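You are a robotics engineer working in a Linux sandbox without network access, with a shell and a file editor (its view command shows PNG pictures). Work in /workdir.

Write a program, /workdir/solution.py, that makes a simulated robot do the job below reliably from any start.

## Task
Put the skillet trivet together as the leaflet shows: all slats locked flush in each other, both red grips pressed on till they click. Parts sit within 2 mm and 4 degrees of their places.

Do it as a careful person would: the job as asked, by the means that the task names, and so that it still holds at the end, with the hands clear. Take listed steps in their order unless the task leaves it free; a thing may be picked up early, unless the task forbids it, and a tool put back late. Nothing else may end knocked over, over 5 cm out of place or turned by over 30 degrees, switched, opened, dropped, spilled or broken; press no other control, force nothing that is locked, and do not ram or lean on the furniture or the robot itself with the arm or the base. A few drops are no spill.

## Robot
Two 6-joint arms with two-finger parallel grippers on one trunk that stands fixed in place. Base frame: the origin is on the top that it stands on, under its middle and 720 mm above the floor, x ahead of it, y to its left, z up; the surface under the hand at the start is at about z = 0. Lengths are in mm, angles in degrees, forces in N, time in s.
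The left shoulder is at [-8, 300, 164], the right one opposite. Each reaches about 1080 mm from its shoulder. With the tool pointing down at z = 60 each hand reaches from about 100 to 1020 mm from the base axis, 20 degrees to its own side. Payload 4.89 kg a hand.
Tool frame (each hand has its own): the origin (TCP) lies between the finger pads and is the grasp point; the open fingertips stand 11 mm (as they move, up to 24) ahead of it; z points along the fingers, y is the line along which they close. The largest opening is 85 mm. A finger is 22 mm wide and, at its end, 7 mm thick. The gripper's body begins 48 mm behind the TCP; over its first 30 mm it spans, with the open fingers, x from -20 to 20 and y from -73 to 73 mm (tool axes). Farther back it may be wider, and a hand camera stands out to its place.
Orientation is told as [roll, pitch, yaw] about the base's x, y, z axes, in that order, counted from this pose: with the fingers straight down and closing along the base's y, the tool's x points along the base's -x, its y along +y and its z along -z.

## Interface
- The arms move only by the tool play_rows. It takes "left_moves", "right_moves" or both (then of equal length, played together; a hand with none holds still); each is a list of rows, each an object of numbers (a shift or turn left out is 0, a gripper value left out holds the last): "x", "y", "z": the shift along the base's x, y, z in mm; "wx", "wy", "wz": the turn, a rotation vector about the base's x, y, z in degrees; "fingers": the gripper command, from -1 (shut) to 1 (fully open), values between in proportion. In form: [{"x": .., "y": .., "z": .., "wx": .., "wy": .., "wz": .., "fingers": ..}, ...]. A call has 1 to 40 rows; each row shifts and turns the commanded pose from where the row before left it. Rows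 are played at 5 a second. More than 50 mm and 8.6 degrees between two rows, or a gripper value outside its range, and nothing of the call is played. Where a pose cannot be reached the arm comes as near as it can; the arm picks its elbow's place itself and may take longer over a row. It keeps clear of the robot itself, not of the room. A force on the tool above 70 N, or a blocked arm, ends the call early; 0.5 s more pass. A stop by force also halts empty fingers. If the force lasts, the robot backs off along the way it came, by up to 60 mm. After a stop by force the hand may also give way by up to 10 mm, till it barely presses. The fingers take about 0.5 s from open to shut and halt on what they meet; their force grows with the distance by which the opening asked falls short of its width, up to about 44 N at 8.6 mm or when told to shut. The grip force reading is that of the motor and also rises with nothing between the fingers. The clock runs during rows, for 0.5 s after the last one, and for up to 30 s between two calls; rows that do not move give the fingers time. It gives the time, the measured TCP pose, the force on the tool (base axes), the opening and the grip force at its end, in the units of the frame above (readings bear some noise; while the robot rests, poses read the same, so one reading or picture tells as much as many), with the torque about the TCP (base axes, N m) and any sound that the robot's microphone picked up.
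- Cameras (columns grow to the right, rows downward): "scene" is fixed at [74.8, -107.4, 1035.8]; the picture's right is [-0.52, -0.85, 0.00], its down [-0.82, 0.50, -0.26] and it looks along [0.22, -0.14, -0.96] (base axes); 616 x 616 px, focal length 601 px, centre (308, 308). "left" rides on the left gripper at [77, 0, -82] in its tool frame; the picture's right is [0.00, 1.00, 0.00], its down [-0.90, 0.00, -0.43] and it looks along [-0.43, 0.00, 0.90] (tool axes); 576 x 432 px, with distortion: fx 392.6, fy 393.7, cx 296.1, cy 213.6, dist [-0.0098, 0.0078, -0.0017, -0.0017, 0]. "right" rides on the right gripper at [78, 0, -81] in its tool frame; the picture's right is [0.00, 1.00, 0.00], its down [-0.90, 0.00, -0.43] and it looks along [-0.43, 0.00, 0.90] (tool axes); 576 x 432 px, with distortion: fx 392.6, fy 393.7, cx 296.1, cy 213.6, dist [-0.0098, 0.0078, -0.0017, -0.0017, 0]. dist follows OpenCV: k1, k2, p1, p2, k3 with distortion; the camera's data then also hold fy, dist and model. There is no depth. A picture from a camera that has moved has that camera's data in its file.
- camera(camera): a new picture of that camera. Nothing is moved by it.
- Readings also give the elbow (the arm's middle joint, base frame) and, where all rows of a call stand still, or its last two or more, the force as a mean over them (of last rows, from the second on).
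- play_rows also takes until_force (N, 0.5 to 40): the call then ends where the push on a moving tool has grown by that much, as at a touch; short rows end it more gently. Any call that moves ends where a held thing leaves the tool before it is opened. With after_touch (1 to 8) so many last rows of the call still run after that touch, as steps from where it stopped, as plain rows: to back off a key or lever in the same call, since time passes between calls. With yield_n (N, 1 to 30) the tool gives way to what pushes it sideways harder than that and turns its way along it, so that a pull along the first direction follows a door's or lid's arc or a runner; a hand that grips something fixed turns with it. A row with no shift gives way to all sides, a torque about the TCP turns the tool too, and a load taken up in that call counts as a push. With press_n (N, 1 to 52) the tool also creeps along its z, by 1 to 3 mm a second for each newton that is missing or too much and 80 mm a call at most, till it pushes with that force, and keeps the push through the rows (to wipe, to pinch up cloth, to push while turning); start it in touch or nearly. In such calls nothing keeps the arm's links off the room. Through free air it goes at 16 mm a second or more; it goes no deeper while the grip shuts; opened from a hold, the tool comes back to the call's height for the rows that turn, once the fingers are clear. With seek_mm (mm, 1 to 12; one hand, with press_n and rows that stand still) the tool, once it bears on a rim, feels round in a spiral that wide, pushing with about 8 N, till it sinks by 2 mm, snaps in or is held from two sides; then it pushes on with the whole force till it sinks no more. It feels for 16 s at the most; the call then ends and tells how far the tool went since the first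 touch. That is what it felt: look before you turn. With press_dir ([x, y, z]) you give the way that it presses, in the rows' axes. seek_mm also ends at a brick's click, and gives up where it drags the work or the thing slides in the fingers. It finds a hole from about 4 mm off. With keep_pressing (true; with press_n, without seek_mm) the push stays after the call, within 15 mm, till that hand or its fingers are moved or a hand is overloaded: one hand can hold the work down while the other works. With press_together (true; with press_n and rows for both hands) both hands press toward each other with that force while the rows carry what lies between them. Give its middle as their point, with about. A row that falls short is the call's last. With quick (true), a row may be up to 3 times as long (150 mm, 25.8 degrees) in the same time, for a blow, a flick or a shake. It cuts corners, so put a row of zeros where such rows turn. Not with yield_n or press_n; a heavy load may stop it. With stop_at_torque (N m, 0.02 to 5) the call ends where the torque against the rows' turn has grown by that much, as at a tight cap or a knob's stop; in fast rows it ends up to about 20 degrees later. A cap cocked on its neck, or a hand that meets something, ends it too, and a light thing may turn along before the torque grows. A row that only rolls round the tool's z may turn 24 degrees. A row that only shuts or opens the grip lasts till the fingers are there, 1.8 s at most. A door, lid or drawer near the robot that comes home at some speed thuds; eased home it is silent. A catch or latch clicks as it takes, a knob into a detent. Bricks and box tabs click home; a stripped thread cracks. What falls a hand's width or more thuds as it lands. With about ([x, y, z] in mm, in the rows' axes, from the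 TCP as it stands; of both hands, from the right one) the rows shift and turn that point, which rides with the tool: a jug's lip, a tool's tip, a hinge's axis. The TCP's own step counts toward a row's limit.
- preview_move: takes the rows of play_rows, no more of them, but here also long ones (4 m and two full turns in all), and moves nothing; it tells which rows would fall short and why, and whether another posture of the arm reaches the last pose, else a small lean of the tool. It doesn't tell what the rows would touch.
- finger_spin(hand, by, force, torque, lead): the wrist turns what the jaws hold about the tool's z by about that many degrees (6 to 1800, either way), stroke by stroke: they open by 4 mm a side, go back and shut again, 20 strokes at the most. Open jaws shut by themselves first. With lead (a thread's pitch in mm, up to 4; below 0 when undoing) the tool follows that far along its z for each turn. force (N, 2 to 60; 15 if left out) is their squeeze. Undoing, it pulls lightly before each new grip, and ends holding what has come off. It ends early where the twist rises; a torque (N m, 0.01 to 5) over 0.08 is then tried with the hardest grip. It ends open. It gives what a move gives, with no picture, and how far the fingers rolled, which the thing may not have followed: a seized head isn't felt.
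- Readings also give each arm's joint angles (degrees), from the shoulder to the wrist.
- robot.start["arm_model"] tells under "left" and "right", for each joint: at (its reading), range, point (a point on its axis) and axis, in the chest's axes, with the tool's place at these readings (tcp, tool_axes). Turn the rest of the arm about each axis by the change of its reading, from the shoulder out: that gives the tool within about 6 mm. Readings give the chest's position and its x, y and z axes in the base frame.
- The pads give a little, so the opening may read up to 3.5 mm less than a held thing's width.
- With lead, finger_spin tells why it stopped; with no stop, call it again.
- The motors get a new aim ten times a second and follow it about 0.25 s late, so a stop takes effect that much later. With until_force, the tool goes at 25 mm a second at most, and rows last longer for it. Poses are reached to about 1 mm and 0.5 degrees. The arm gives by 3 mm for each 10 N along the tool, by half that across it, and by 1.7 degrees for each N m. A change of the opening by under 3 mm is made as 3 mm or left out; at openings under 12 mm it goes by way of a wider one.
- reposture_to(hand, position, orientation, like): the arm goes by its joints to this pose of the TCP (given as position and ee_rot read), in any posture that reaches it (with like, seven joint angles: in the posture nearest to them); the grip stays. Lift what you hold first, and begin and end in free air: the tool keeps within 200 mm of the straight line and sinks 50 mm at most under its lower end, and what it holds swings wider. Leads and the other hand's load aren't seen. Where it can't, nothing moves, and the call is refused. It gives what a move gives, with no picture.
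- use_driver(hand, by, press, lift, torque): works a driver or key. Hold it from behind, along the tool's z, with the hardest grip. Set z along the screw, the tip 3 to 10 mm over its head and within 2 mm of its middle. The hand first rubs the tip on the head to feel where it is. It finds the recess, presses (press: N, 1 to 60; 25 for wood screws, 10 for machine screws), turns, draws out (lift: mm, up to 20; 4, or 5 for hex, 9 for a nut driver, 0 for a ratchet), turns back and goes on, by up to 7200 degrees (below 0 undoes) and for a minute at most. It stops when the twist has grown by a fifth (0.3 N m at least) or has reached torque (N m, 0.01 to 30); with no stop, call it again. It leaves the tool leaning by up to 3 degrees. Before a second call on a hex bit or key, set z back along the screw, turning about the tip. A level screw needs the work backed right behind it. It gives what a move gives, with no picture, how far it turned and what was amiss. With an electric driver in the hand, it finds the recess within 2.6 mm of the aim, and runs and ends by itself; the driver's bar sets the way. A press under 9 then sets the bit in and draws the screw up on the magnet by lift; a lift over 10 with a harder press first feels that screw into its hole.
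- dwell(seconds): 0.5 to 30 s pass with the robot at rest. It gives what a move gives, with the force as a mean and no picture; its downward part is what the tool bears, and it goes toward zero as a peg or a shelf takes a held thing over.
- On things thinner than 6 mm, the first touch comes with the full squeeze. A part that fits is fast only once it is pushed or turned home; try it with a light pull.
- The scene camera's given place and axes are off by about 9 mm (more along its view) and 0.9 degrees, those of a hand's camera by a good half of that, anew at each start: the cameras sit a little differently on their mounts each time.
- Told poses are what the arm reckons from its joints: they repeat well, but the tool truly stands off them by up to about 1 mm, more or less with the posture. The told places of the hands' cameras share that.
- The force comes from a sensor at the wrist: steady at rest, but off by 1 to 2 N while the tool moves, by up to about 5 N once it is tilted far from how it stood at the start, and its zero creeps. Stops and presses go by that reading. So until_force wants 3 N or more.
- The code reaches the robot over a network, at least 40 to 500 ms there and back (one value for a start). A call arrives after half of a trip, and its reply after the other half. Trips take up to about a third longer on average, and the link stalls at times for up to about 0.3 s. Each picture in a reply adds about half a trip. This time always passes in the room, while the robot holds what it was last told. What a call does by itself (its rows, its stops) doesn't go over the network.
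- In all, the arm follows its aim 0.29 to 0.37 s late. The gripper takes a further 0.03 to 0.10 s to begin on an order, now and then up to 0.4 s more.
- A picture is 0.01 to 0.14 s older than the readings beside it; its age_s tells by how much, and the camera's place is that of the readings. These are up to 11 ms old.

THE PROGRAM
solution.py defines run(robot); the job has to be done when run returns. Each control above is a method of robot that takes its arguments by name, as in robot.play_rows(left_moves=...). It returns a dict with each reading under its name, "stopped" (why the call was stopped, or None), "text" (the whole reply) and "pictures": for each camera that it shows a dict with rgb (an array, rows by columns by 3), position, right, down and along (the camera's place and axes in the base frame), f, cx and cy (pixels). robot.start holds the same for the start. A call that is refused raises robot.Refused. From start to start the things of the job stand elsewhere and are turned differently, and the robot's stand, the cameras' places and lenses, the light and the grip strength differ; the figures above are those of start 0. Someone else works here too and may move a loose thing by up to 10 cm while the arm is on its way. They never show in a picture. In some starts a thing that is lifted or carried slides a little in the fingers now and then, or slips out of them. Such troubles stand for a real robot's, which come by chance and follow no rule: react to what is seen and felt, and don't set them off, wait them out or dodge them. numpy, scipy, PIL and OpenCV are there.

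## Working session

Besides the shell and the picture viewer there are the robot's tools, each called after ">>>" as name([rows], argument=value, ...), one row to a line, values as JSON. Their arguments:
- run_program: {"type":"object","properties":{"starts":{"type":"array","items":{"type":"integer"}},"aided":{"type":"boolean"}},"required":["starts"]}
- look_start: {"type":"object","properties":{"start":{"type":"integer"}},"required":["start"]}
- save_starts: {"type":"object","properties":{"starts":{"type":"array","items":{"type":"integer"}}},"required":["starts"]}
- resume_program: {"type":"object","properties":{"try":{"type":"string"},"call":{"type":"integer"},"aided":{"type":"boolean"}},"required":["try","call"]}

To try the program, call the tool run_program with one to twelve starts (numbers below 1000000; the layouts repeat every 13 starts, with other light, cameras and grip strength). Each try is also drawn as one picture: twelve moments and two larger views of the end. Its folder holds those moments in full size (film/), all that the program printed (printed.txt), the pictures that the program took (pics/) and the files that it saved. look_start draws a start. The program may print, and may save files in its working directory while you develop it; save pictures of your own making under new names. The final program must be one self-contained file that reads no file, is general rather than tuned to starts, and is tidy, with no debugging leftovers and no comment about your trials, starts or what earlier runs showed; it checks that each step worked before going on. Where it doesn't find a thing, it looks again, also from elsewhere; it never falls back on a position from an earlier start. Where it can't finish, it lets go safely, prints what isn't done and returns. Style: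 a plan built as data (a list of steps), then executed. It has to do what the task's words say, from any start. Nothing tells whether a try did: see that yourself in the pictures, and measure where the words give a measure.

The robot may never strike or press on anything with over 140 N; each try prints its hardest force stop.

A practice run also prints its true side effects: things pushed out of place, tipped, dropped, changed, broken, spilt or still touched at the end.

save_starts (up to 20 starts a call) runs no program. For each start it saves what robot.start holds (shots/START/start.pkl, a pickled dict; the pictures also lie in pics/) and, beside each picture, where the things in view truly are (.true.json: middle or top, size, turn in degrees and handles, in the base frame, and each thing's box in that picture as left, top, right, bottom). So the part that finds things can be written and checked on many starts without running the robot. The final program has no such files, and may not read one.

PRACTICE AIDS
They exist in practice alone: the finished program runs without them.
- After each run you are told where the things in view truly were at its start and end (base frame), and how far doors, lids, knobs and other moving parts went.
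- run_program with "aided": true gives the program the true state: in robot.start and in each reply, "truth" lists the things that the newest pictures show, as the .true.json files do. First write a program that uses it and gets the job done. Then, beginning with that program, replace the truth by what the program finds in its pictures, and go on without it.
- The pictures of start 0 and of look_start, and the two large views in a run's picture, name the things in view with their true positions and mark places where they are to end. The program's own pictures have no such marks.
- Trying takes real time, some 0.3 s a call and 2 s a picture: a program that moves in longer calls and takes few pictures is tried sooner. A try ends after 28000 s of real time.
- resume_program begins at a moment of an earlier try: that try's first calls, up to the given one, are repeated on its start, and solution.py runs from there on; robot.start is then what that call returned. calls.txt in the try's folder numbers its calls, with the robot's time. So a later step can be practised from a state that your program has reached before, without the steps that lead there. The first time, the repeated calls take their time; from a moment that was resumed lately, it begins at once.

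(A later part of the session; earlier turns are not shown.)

View /workdir/start0/pics/000_scene.png

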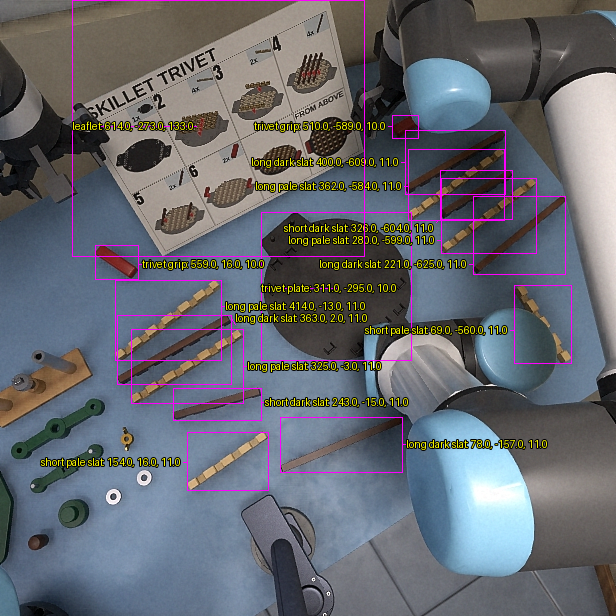

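```bash
cd /workdir; ls runs/007_start3 runs/007_start3/pics runs/006_start4/pics runs/004_start4/pics runs/003_start4/pics; cat dev/mont.py dev/crop.py; cat dev/e4.py; cat dev/geo1.py; cat dev/reach.py
```

```text
runs/003_start4/pics:
000_left.json
000_left.png
000_right.json
000_right.png
000_scene.json
000_scene.png
002_right.json
002_right.png
004_right.json
004_right.png
007_right.json
007_right.png
009_right.json
009_right.png
012_right.json
012_right.png
014_right.json
014_right.png
017_right.json
017_right.png
019_right.json
019_right.png
022_right.json
022_right.png
024_right.json
024_right.png
027_right.json
027_right.png
029_right.json
029_right.png
031_right.json
031_right.png
034_right.json
034_right.png
035_scene.json
035_scene.png

runs/004_start4/pics:
000_left.json
000_left.png
000_right.json
000_right.png
000_scene.json
000_scene.png
032_right.json
032_right.png
035_right.json
035_right.png
037_right.json
037_right.png
040_right.json
040_right.png
042_right.json
042_right.png
045_right.json
045_right.png
047_right.json
047_right.png
050_right.json
050_right.png
052_right.json
052_right.png
055_right.json
055_right.png
057_right.json
057_right.png
060_right.json
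060_right.png
062_right.json
062_right.png
065_right.json
065_right.png
067_right.json
067_right.png
070_right.json
070_right.png
072_right.json
072_right.png
075_right.json
075_right.png

runs/006_start4/pics:
000_left.json
000_left.png
000_right.json
000_right.png
000_scene.json
000_scene.png
005_right.json
005_right.png
018_right.json
018_right.png
022_right.json
022_right.png
025_right.json
025_right.png
028_right.json
028_right.png
030_right.json
030_right.png
034_right.json
034_right.png
048_right.json
048_right.png
051_right.json
051_right.png
052_right.json
052_right.png
070_right.json
070_right.png
074_right.json
074_right.png
076_right.json
076_right.png
079_right.json
079_right.png
083_right.json
083_right.png
097_right.json
097_right.png
100_right.json
100_right.png
101_right.json
101_right.png
118_right.json
118_right.png
122_right.json
122_right.png
124_right.json
124_right.png
127_right.json
127_right.png
130_right.json
130_right.png
149_right.json
149_right.png
152_right.json
152_right.png
153_right.json
153_right.png
169_right.json
169_right.png
172_right.json
172_right.png
175_right.json
175_right.png
177_right.json
177_right.png
180_right.json
180_right.png
198_right.json
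198_right.png
201_right.json
201_right.png
203_right.json
203_right.png
216_scene.json
216_scene.png

runs/007_start3:
calls.txt
film
film.png
log.pkl
log.txt
pics
printed.txt
solution.py

runs/007_start3/pics:
000_left.json
000_left.png
000_right.json
000_right.png
000_scene.json
000_scene.png
004_left.json
004_left.png
007_left.json
007_left.png
010_left.json
010_left.png
014_right.json
014_right.png
016_right.json
016_right.png
019_right.json
019_right.png
021_right.json
021_right.png
024_right.json
024_right.png
026_right.json
026_right.png
import sys,cv2,numpy as np
out=sys.argv[1]; cols=int(sys.argv[2]); sc=float(sys.argv[3]); fs=sys.argv[4:]
ims=[]
for f in fs:
    im=cv2.imread(f); im=cv2.resize(im,None,fx=sc,fy=sc,interpolation=cv2.INTER_CUBIC if sc>1 else cv2.INTER_AREA)
    cv2.putText(im,f.split('/')[-1],(3,14),0,0.45,(0,255,255),1); ims.append(im)
H=max(i.shape[0] for i in ims);W=max(i.shape[1] for i in ims)
ims=[cv2.copyMakeBorder(i,0,H-i.shape[0],0,W-i.shape[1],0) for i in ims]
while len(ims)%cols: ims.append(np.zeros_like(ims[0]))
cv2.imwrite(out,np.vstack([np.hstack(ims[i:i+cols]) for i in range(0,len(ims),cols)]))
import sys,cv2,numpy as np
# out scale gamma  file:x0,y0,x1,y1 ...
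out=sys.argv[1]; sc=float(sys.argv[2]); g=float(sys.argv[3]); cols=int(sys.argv[4]); ims=[]
for a in sys.argv[5:]:
    f,b=a.split(':'); x0,y0,x1,y1=map(int,b.split(','))
    im=cv2.imread(f)[y0:y1,x0:x1].astype(np.float32)/255
    im=cv2.resize(im,None,fx=sc,fy=sc,interpolation=cv2.INTER_CUBIC).clip(0,1)
    im=(im/np.percentile(im,99.5)).clip(0,1)**g
    ims.append((im*255).astype(np.uint8))
H=max(i.shape[0] for i in ims);W=max(i.shape[1] for i in ims)
ims=[cv2.copyMakeBorder(i,0,H-i.shape[0],0,W-i.shape[1],0) for i in ims]
while len(ims)%cols: ims.append(np.zeros_like(ims[0]))
cv2.imwrite(out,np.vstack([np.hstack(ims[i:i+cols]) for i in range(0,len(ims),cols)]))
def run(robot):
    sys.stdout=open('log.txt','w',buffering=1)
    b=Bot(robot); h='right'
    T=robot.start['truth']
    def near(name,xy): return min([t for t in T if name in t['name']],key=lambda t:np.hypot(*(np.array(t['centre'][:2])-xy)))
    def touch(xy,z,R,tag,f=4):
        b.goto(h,[*xy,z+8],R,say=False)
        r=b.goto(h,[*xy,z-8],R,step=1,until_force=f,say=False); 
        print(tag,'touch',r[h+'_position'],r[h+'_ft_force'],r['stopped'])
        b.last=robot.dwell(seconds=.5); print('   ',b.last[h+'_position'],b.last[h+'_ft_force']); b.cmd[h]=(np.array([*xy,b.pose(h)[0][2]]),R)
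        b.goto(h,[*xy,z+30],R,say=False)
    b.goto('left',[450,420,330],rpy(0,0,0),say=False)
    b.goto(h,[420,-250,100],rpy(0,0,0)); b.grip(h,0); b.shot(h,'shut')
    touch([420,-250],24,rpy(0,0,0),'table')
    b.goto(h,[267,-60,70],rpy(0,0,0))
    touch([267,-60],32,rpy(0,0,0),'plate')
    P=[t for t in b.shot(h,'x')['truth'] if 'plate' in t['name']][0]; print(P)
    c=np.array(P['centre'][:2]); a=P['yaw']
    if abs(c[0]-267)<1: c=np.array([266.9,-60.35]); a=-89.94
    d=lambda a:np.array([np.cos(np.radians(a)),np.sin(np.radians(a))])
    def fine(p,R):
        b.goto(h,p+[0,0,3],R,say=False,still=1); e=b.err(h)
        R2=Rot.from_rotvec(-e[3:],degrees=True).as_matrix()@R
        b.goto(h,p-e[:3]*[1,1,0],R2,say=False,still=1)
        print('fine',b.pose(h)[0]-p,b.last[h+'_ee_rot'])
    def move(t,yaw,z,xy,yaw2,z2,tag,gap=26,s=0,press=30):
        p=np.array(t['centre'][:2])-s*d(yaw); xy=xy-s*d(yaw2)
        b.goto(h,[*b.cmd[h][0][:2],90],say=False)
        b.goto(h,[*p,90],rpy(0,0,yaw),fingers=gap/42.5-1,say=False); b.shot(h,tag)
        b.goto(h,[*p,z],step=30,still=1); b.grip(h,0,1); b.shot(h,tag)
        b.goto(h,[*p,100],say=False); b.shot(h,tag)
        b.goto(h,[*xy,150],rpy(0,0,yaw2),say=False,still=1); b.shot(h,tag)
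        fine(np.array([*xy,z2+(15 if 'pale' in tag else 25)]),rpy(0,0,yaw2)); b.shot(h,tag)
        q=b.cmd[h][0].copy()
        for zz in np.arange(q[2]-2,z2-7,-2.):
            r=b.goto(h,[*q[:2],zz],say=False,still=2); print('  ',tag,round(zz-z2,1),b.pose(h)[0]-[*xy,z2],r[h+'_ft_force'],r[h+'_ft_torque'],b.extra() or '')
            if r[h+'_ft_force'][2]>(18 if 'grip' not in tag else 45): break
        b.shot(h,tag)
        b.grip(h,gap-4); b.goto(h,[*q[:2],z2+35],say=False); b.shot(h,tag)
        print([ (u['centre'],u['yaw'],u['tilt'],u['foot_top_z']) for u in b.shot(h,tag)['truth'] if u['name']==t['name'] and np.hypot(*(np.array(u['centre'][:2])-xy))<12+s])
        b.grip(h,0); xy=xy+s*d(yaw2)
        for zz in np.arange(62,44,-2.):
            r=b.goto(h,[*xy,zz],say=False,still=2); print('   press',zz,b.pose(h)[0][2],r[h+'_ft_force'],b.extra() or '')
            if r[h+'_ft_force'][2]>press: break
        b.goto(h,[*xy,100],say=False)
    u=d(a);v=d(a+90)
    move(near('long pale',[319,-358]),-93,33,c+16*v,a,41,'pale',press=20)
    move(near('long pale',[227,-343]),-85,33,c-16*v,a,41,'pale2',s=32,press=20)
    move(near('long dark',[363,-372]),-93,40,c+16*u,a+90,48,'dark',s=32,press=40)
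    move(near('grip',[450,-322]),66,32,c+145*u,a+90,40,'grip',gap=40,press=45)
    b.shot('scene')
    b.save()
exec(open('/workdir/dev/base.py').read())
from scipy.optimize import least_squares
from scipy.ndimage import map_coordinates, gaussian_filter1d
log=pickle.load(open(sys.argv[1]+'/log.pkl','rb'))
pics=[r['pictures'][c] for n,c,r,_ in log if n=='cal']
def cam(p,d):
    R=np.stack([p['right'],p['down'],p['along']],1); u,_,v=np.linalg.svd(R); R=u@v
    return p['position']+R@d[:3], R@Rot.from_rotvec(d[3:6],degrees=True).as_matrix()
def proj(p,d,P):
    o,R=cam(p,d); c=(P-o)@R; x,y=c[:,0]/c[:,2],c[:,1]/c[:,2]; k1,k2,p1,p2,_=p['dist']; r2=x*x+y*y; g=1+k1*r2+k2*r2*r2
    fs=1+d[6]/100
    return np.stack([fs*p['f']*(x*g+2*p1*x*y+p2*(r2+2*x*x))+p['cx']+d[7],fs*p['fy']*(y*g+p1*(r2+2*y*y)+2*p2*x*y)+p['cy']+d[8]],1)
def outline(g):
    Rr,T,W,E=g[:4]; P=[];N=[]
    a=np.radians(np.arange(24,157,1.5)); 
    for s in(1,-1):
        P.append(s*Rr*np.c_[np.cos(a),np.sin(a)]);N.append(s*np.c_[np.cos(a),np.sin(a)])
        y=np.arange(-34,35,2.); P.append(s*np.c_[0*y+E,y]);N.append(s*np.c_[0*y+1,0*y])
        for k in(1,-1):
            x=np.arange(127,147,2.); P.append(s*np.c_[x,0*x+k*W]);N.append(s*np.c_[0*x,0*x+k])
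    return np.vstack(P),np.vstack(N)
def world(x,p):
    P,N=outline(x[12:]); a=np.radians(x[11]); Rz=np.array([[np.cos(a),-np.sin(a)],[np.sin(a),np.cos(a)]])
    P=P@Rz.T+x[9:11]; N=N@Rz.T; near=((p['position'][:2]-P)*N).sum(1)>0
    return np.c_[P,np.where(near,x[17],x[13])+x[18]],np.c_[N,0*near],near
x=np.r_[np.zeros(9),267,-60,-90,130,9,46,158,0,0,0]
sig=np.r_[5,5,5,.6,.6,.6,.3,1,1,99,99,9,1,5,9,1,1,1,.5]
x0=x.copy()
if len(sys.argv)>2: sig[6:9]=1e-4
for w in (20,12,6,4,3,3):
    obs=[]
    for p in pics:
        im=p['rgb'].astype('f4'); L=im.mean(2); B=(im[...,2]-im[...,0])/(L+10)
        P,N,near=world(x,p); uv=proj(p,x,P); t=proj(p,x,P+np.cross(N,[0,0,.1]))-uv; n=np.c_[t[:,1],-t[:,0]]; n/=np.linalg.norm(n,axis=1)[:,None]
        n*=np.sign(((proj(p,x,P+N*.1)-uv)*n).sum(1))[:,None]
        s=np.arange(-w-4,w+4.01,.25); Q=uv[:,None]+s[None,:,None]*n[:,None]
        pr=map_coordinates(L,[Q[...,1],Q[...,0]],order=1); pb=map_coordinates(B,[Q[...,1],Q[...,0]],order=1)
        g=gaussian_filter1d(pr,3,axis=1,order=1)[:,16:-16]; k=g.argmax(1); i=np.arange(len(k)); kk=np.clip(k,1,g.shape[1]-2)
        sub=.5*(g[i,kk-1]-g[i,kk+1])/(g[i,kk-1]-2*g[i,kk]+g[i,kk+1]-1e-9)
        off=s[16:-16][kk]+.25*np.clip(sub,-1,1)
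        good=(k==kk)&(g[i,k]>.8)&(pb[i,k+32]>.2)&(pb[i,k]<.2)&(uv[:,0]>w+5)&(uv[:,0]<570-w)&(uv[:,1]>w+5)&(uv[:,1]<426-w)&~((uv[:,1]>285)&((uv[:,0]<175)|(uv[:,0]>425)))
        obs.append((good,uv+n*off[:,None],n,near))
    def res(x,split=False):
        o=[((proj(p,x,world(x,p)[0])-q)*n).sum(1)[g]+x[16] for p,(g,q,n,_) in zip(pics,obs)]
        return o if split else np.r_[np.concatenate(o)/3,(x-x0)/sig*.3]
    x=least_squares(res,x,loss='soft_l1',f_scale=.15).x
print('cam',x[:9],'pose',x[9:12],'R,T,W,E,bias,zb,z0',x[12:])
for r,(g,q,n,near),p in zip(res(x,True),obs,pics):
    def r1(d): 
        y=x.copy(); y[9:12]+=d; return np.r_[((proj(p,y,world(y,p)[0])-q)*n).sum(1)[g]+x[16],d*.1]
    d=least_squares(r1,np.zeros(3),loss='soft_l1',f_scale=.3)
    print(len(r),'mad %.2f -> %.2f'%(np.median(abs(r)),np.median(abs(d.fun))),d.x,p['position'])
np.save('dev/x.npy',x)
exec(open('/workdir/dev/base.py').read()); exec(open('/workdir/dev/kin.py').read()); exec(open('/workdir/dev/layouts.py').read())
def ok(h,p,R,sig):
    q=ik(h,p,R,sig)
    if q is None: return False
    if abs(q[0])>168 or not -90<q[1]<110 or not 12<q[2]<157 or not -63<q[3]<270 or not 15<abs(q[4])<165 or abs(q[5])>172: return False
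    for d,a,b in selfd(h,q):
        if d<(10 if a=='cam' else 15 if b=='base' else 27): return False
    return True
def pose(c,yaw,s,tilt,z):
    u=np.array([np.cos(np.radians(yaw)),np.sin(np.radians(yaw)),0])
    return np.array([c[0],c[1],z])+u*s, rpy(0,0,yaw)@Rot.from_euler('y',tilt,degrees=True).as_matrix()
def opts(c,yaw,z,ss,tilts=(0,15,-15,30,-30,45,-45)):
    o={}
    for h in('right','left'):
        for sig in (1,-1):
            for t in tilts:
                if any(all(ok(h,*pose(c,yaw+f,s,t,z+dz),sig) for dz in (0,50)) for f in (0,180) for s in ss):
                    o[h[0].upper()+('' if sig>0 else 'f')]=abs(t); break
    return o
if __name__=='__main__':
  for i in range(13):
    L=layout(i); print('---',i)
    s=''
    for t in L:
        if 'slat' in t['name'] or 'grip' in t['name']:
            yaw=t['yaw']+(90 if 'grip' in t['name'] and False else 0)
            o=opts(t['centre'],yaw,25,[0])
            if o.get('R',1) and o.get('L',1):
                s+=f"{t['name'][:10]} {t['centre'][:2]}@{t['yaw']} {o} ends {opts(t['centre'],yaw,25,[-t['size'][0]/2+20,t['size'][0]/2-20])}\n"
    print(s,end='')
    P=[t for t in L if 'plate' in t['name']][0]; a=np.radians(P['yaw']); u=np.array([np.cos(a),np.sin(a)]); v=np.array([-u[1],u[0]]); c=np.array(P['centre'][:2])
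    f=lambda o:''.join(k+(str(v) if v else '') for k,v in o.items())
    print(' pale',[f(opts(c+v*k,P['yaw'],35,[0],(0,15,-15,30,-30))) for k in (-80,-48,-16,16,48,80)])
    print(' dark',[f(opts(c+u*k,P['yaw']+90,40,[0],(0,15,-15,30,-30))) for k in (-144,-80,-48,-16,16,48,80,144)])
```

```bash
cd /workdir; python3 dev/mont.py /tmp/a.png 3 1 $(ls runs/007_start3/pics/*.png | head -12)
```

```text
(no output)
```

View /tmp/a.png

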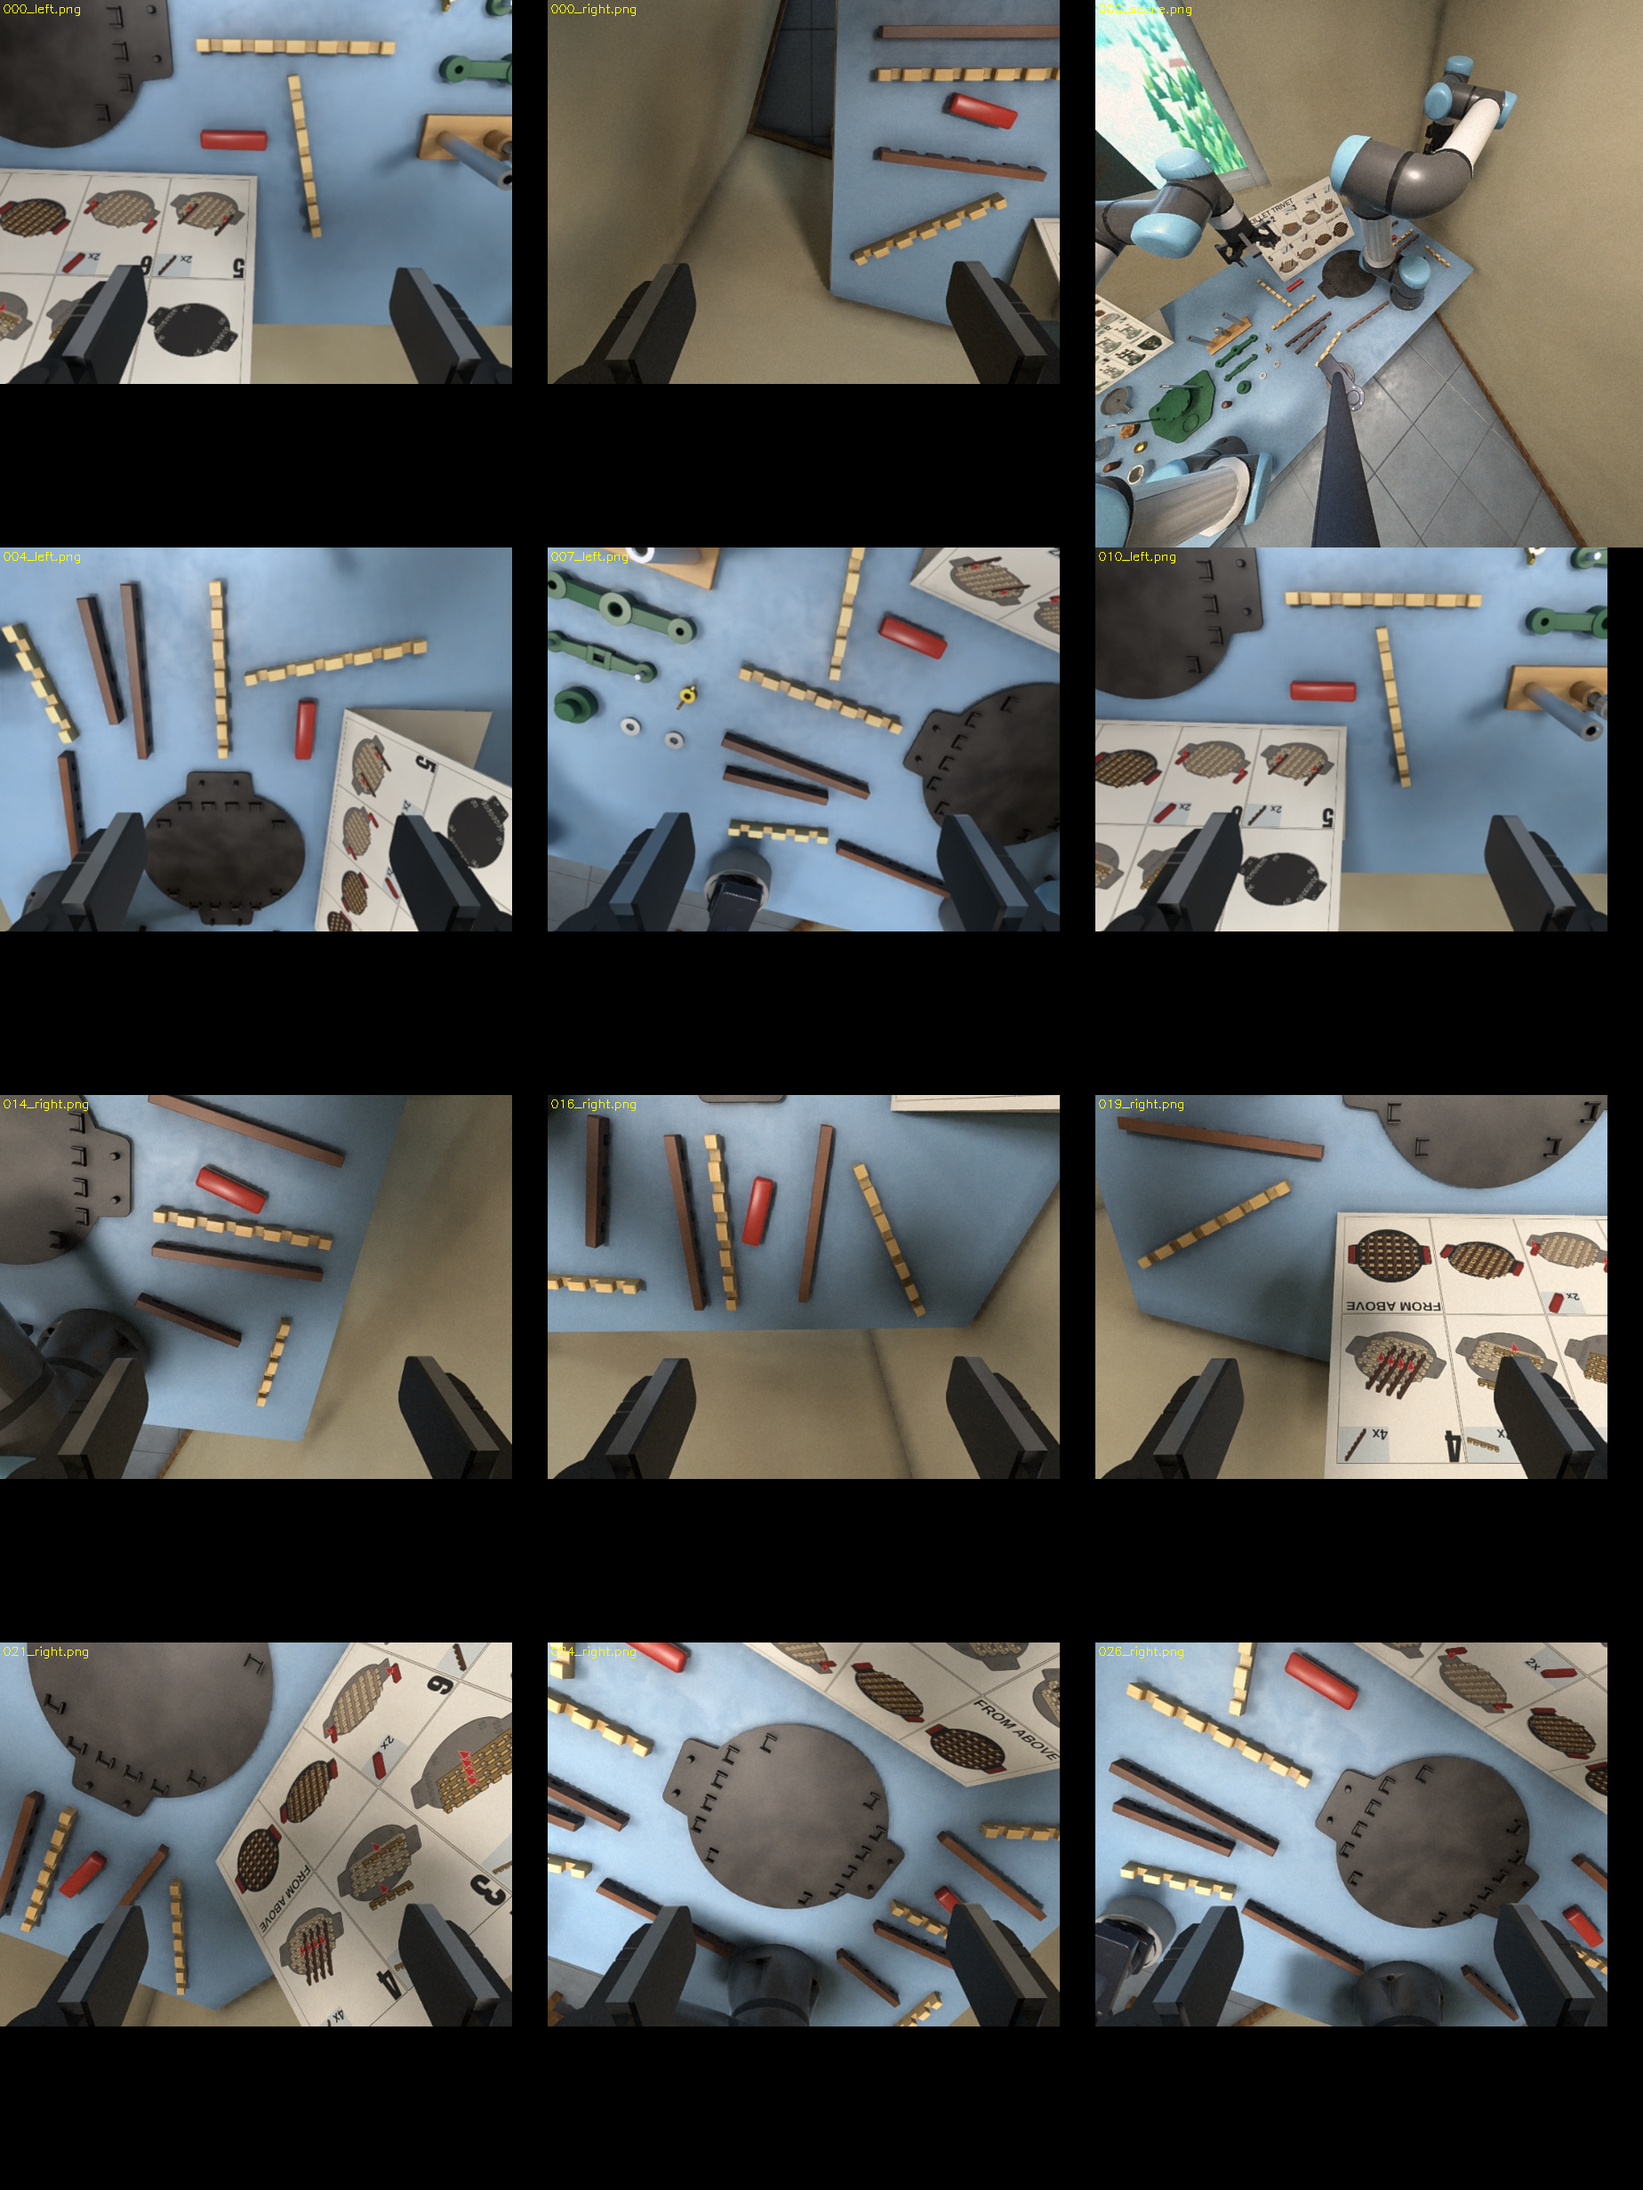

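```bash
cd /workdir/runs/006_start4/pics; python3 ../../../dev/mont.py /tmp/b.png 3 1 022_right.png 025_right.png 030_right.png 034_right.png 118_right.png 122_right.png 127_right.png 130_right.png 152_right.png 169_right.png 177_right.png 180_right.png
```

```text
(no output)
```

View /tmp/b.png

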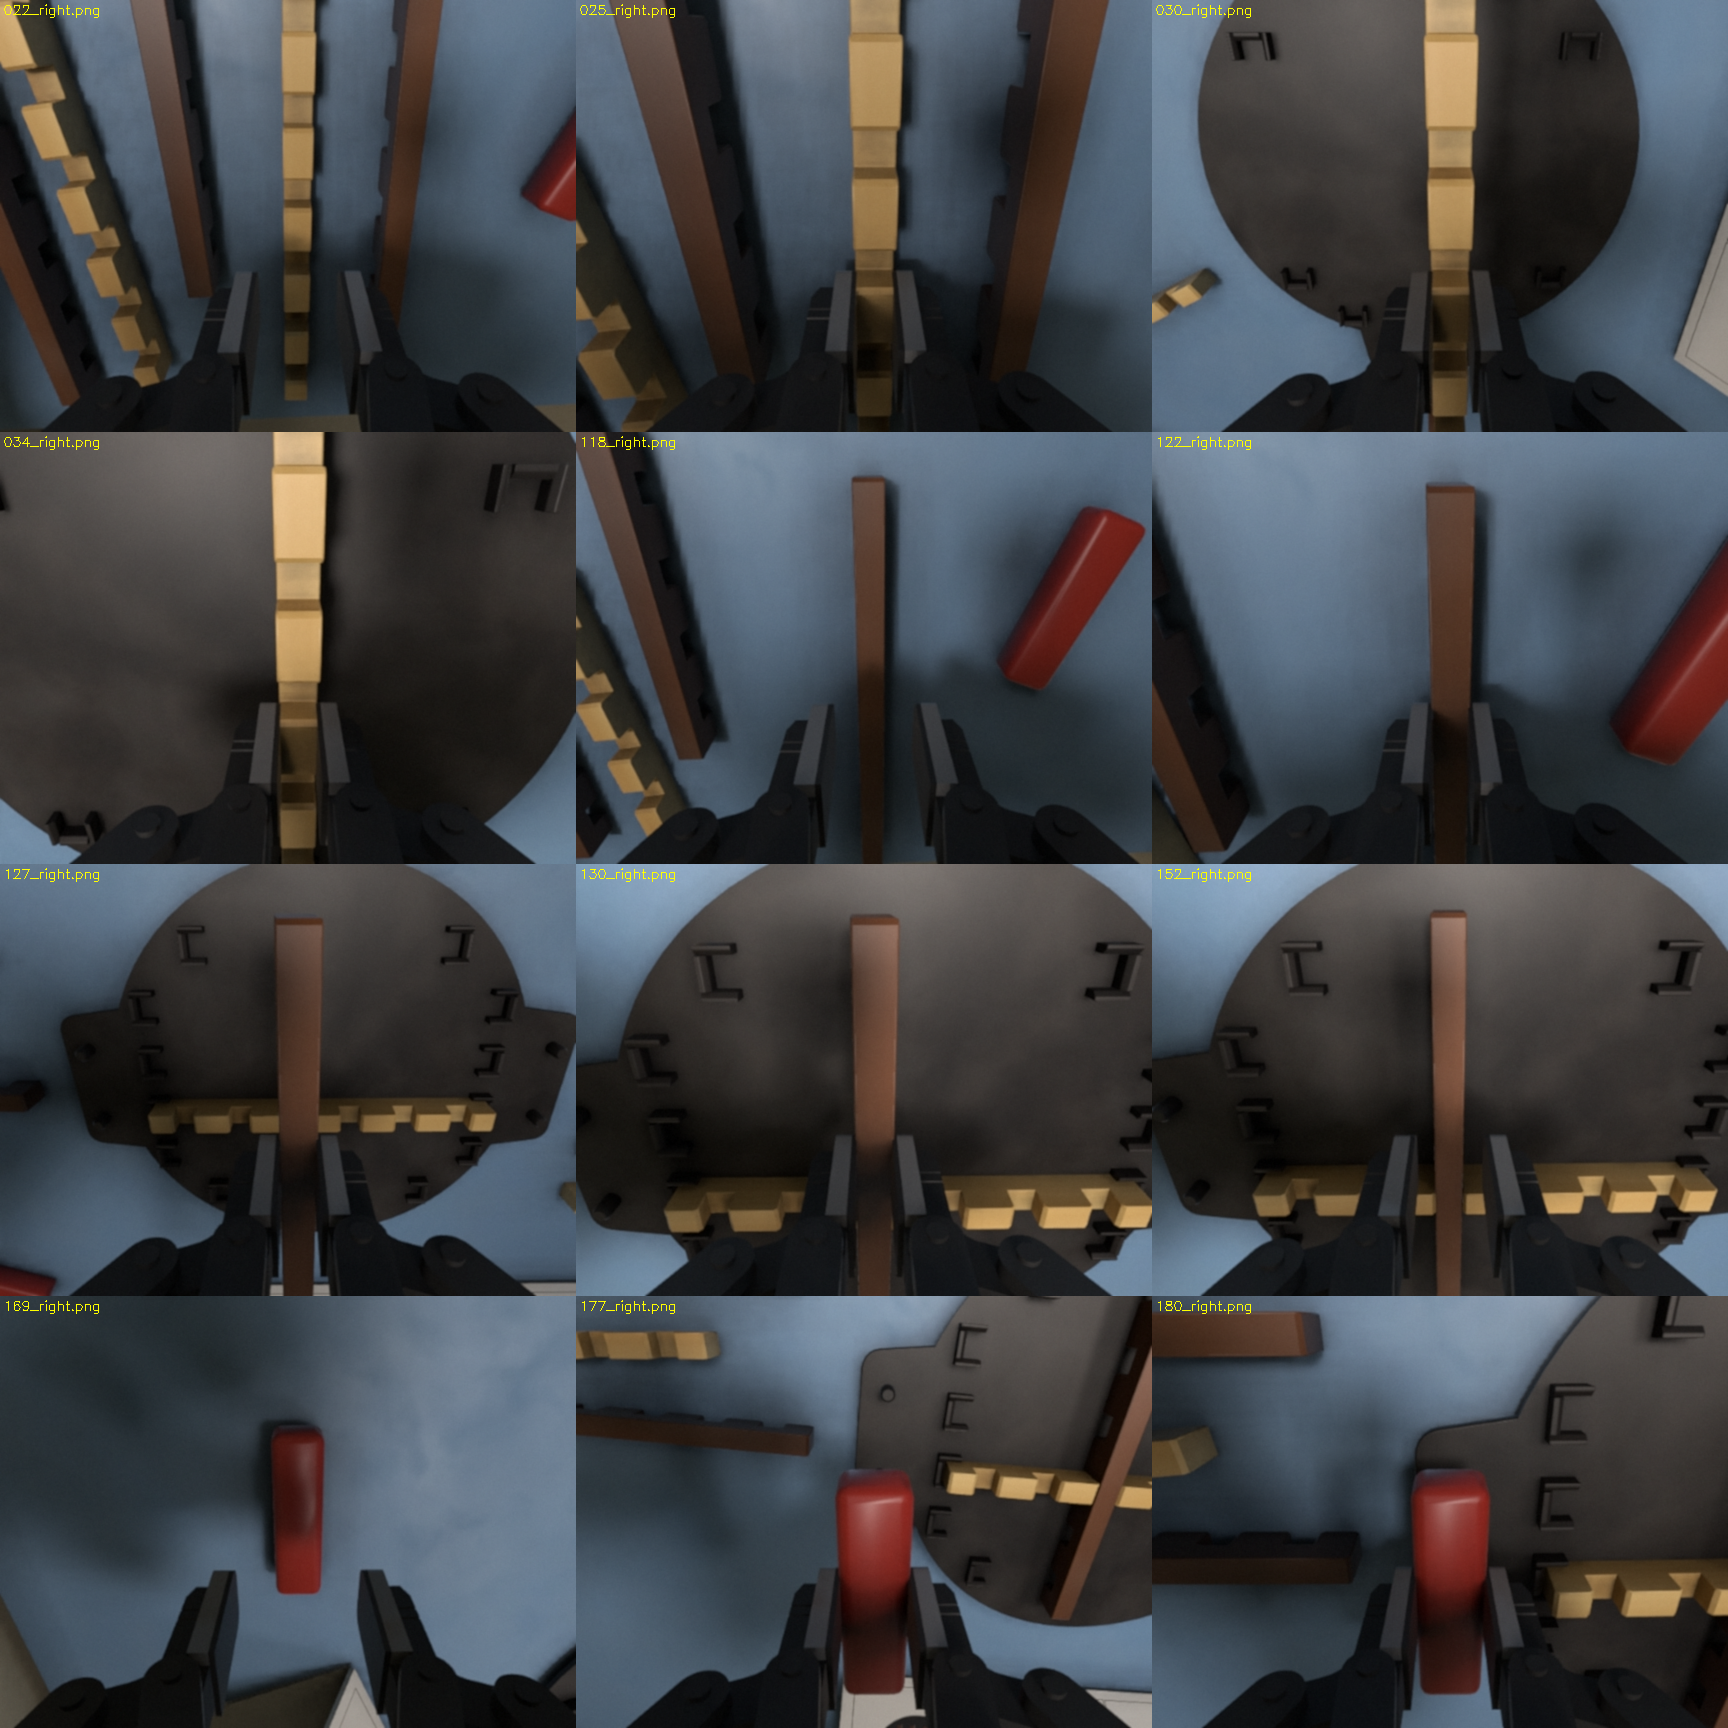

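```bash
cd /workdir
python3 - <<'E'
import pickle,numpy as np
np.set_printoptions(precision=6,suppress=True,linewidth=170)
for i in range(13):
    s=pickle.load(open(f'shots/{i}/start.pkl','rb'))
    print(i,s['left_position'],s['left_ee_rot'],s['left_joint angles'][-1],'|',s['right_position'],s['right_ee_rot'],s['right_joint angles'])
print(s.keys())
print({k:v for k,v in s['pictures']['left'].items() if k!='rgb'})
print(s['arm_model']['right'])
print(s['chest position'],s['chest axes'])
log=pickle.load(open('runs/006_start4/log.pkl','rb'))
print(log[3][2].keys()); print(log[3][3]['text'])
E
```

```text
0 [560.8, -19.1, 310.8] [0.0, 0.0, 0.0] 29.7 | [417.5, -453.6, 277.1] [0.0, 0.1, 0.0] [-27.2, -21.6, 0.0, 117.4, 95.7, 90.1, -27.2]
1 [474.7, -3.7, 292.2] [0.0, 0.0, 0.0] 32.6 | [309.8, -772.4, 267.4] [-0.2, 0.0, 0.1] [-72.8, -10.2, 0.0, 111.0, 101.0, 90.0, -72.9]
2 [560.1, 27.9, 329.0] [0.0, 0.0, 0.0] 25.9 | [530.3, -479.0, 267.6] [0.0, -0.1, 0.0] [-23.6, -4.0, 0.0, 105.6, 101.6, 90.0, -23.6]
3 [385.6, -46.8, 336.7] [0.0, 0.0, 0.1] 41.6 | [308.5, -782.0, 338.6] [0.0, 0.0, 0.1] [-73.4, -10.0, 0.0, 100.3, 90.2, 90.0, -73.4]
4 [573.0, 175.4, 330.4] [0.0, 0.0, 0.0] 11.8 | [484.0, -282.6, 300.4] [0.0, 0.0, 0.0] [0.5, -8.7, 0.0, 104.8, 96.1, 90.0, 0.4]
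5 [474.0, -14.9, 245.8] [0.1, -0.3, 0.1] 33.7 | [380.9, -505.4, 338.6] [-0.1, -0.1, 0.1] [-38.7, -26.2, 0.0, 111.0, 85.0, 90.1, -38.7]
6 [560.3, -26.4, 329.2] [0.0, 0.0, 0.0] 30.2 | [372.2, -464.6, 273.4] [0.0, 0.1, 0.0] [-33.3, -29.0, 0.0, 121.9, 92.9, 90.0, -33.2]
7 [474.5, -1.0, 251.7] [-0.1, -0.1, 0.1] 32.4 | [457.6, -410.2, 258.4] [-0.1, 0.0, 0.1] [-18.2, -15.1, 0.0, 115.9, 100.9, 90.1, -18.3]
8 [385.9, -46.8, 313.6] [0.0, -0.1, 0.0] 41.5 | [204.7, -788.4, 312.0] [0.0, -0.1, -0.1] [-88.4, -16.3, 0.0, 108.9, 92.7, 89.9, -88.2]
9 [472.4, -49.3, 244.9] [0.0, 0.1, 0.0] 36.3 | [314.8, -787.2, 324.7] [0.1, -0.2, 0.0] [-72.9, -8.9, 0.0, 101.4, 92.5, 89.7, -72.8]
10 [557.1, 60.9, 322.6] [0.0, 0.0, 0.0] 23.3 | [578.7, -350.5, 314.2] [0.0, 0.0, 0.1] [-7.2, 2.0, 0.0, 92.8, 94.8, 90.0, -7.3]
11 [558.6, 46.7, 308.5] [0.1, 0.1, 0.0] 24.4 | [527.2, -506.9, 339.1] [0.0, 0.0, 0.1] [-26.9, -4.9, 0.0, 95.8, 90.9, 90.0, -27.0]
12 [581.5, 138.6, 294.1] [0.0, 0.0, 0.0] 15.3 | [494.8, -395.1, 307.3] [-0.1, 0.0, 0.1] [-14.6, -10.4, 0.0, 105.2, 94.8, 90.1, -14.7]
dict_keys(['stopped', 'text', 'clock', 'left_position', 'left_ee_rot', 'left_ft_force', 'left_ft_torque', 'left_finger_gap', 'left_gripper_force', 'left_joint angles', 'left_elbow', 'right_position', 'right_ee_rot', 'right_ft_force', 'right_ft_torque', 'right_finger_gap', 'right_gripper_force', 'right_joint angles', 'right_elbow', 'chest position', 'chest axes', 'pictures', 'arm_model'])
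{'position': array([504.7, 139.5, 374.6]), 'right': array([-0.0008,  1.    , -0.    ]), 'down': array([0.9026, 0.0008, 0.4305]), 'along': array([ 0.4305,  0.0003, -0.9026]), 'f': 392.6, 'cx': 296.1, 'cy': 213.6, 'fy': 393.7, 'dist': array([-0.0098,  0.0078, -0.0017, -0.0017,  0.    ]), 'model': 'radial', 'age_s': 0.046}
{'at': [-14.62, -10.38, 0.0, 105.15, 94.81, 90.1, -14.67], 'range': [[-170.0, 170.0], [-95.0, 112.0], [0.0, 0.0], [2.0, 164.0], [-66.0, 273.0], [-170.0, 170.0], [-175.0, 175.0]], 'point': [[60.0, -420.0, 0.0], [94.8, -286.5, 0.0], [94.8, -286.5, 0.0], [-12.3, -393.9, 418.1], [365.7, -492.5, 385.4], [397.7, -369.6, 385.4], [494.5, -395.0, 285.5]], 'axis': [[0.0, 0.0, 1.0], [0.2523, 0.9676, 0.0], [0.0, 0.0, 0.0], [0.2523, 0.9676, 0.0], [-0.2523, -0.9676, 0.0], [-0.9676, 0.2523, -0.0006], [0.0001, -0.0018, -1.0]], 'slides': [False, False, False, False, False, False, False], 'tcp': [494.5, -395.3, 143.5], 'tool_axes': [[-1.0, -0.0009, -0.0001], [-0.0009, 1.0, -0.0018], [0.0001, -0.0018, -1.0]]}
[0.1, 0.1, 164.0] [[1.0, 0.0004, 0.0], [-0.0004, 1.0, 0.0], [0.0, 0.0, 1.0]]
dict_keys(['stopped', 'text', 'taken', 'truth', 'pictures'])
clock: 33.5
left_position: [449.6, 419.2, 329.3]
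left_ee_rot: [0.0, 0.0, 0.0]
left_ft_force: [0.0, -0.7, -0.1]
left_mean force: [-0.1, -0.51, -0.08]
left_ft_torque: [0.11, 0.01, 0.01]
left_finger_gap: 85.0
left_gripper_force: 0.0
left_joint angles: [-20.0, -17.3, 0.0, 107.0, 89.8, 90.0, -20.0]
left_elbow: [-56.1, 370.1, 569.9]
right_position: [318.6, -357.3, 33.2]
right_ee_rot: [0.1, 0.1, -92.8]
right_ft_force: [-0.6, 0.9, 1.8]
right_mean force: [-0.24, 0.44, 0.98]
right_ft_torque: [-0.17, 0.01, -0.03]
right_finger_gap: 12.1
right_gripper_force: 37.6
right_joint angles: [-16.8, -17.9, 0.0, 156.4, 138.5, 89.9, 76.1]
right_elbow: [-62.8, -375.9, 568.0]
right joints allow a turn about the tool's z of: [90.0, -250.0]
chest position: [0.1, 0.1, 163.9]
chest axes: [[1.0, 0.0, 0.0], [0.0, 1.0, 0.0], [0.0, 0.0, 1.0]]
```

```bash
cd /workdir; python3 dev/crop.py /tmp/a.png 3 0.8 4 runs/006_start4/pics/180_right.png:230,140,370,410 runs/006_start4/pics/122_right.png:230,30,370,300 runs/006_start4/pics/034_right.png:230,10,370,280 runs/006_start4/pics/118_right.png:410,30,575,300 runs/006_start4/pics/130_right.png:0,200,190,420 runs/006_start4/pics/180_right.png:385,60,575,330
```

```text
(no output)
```

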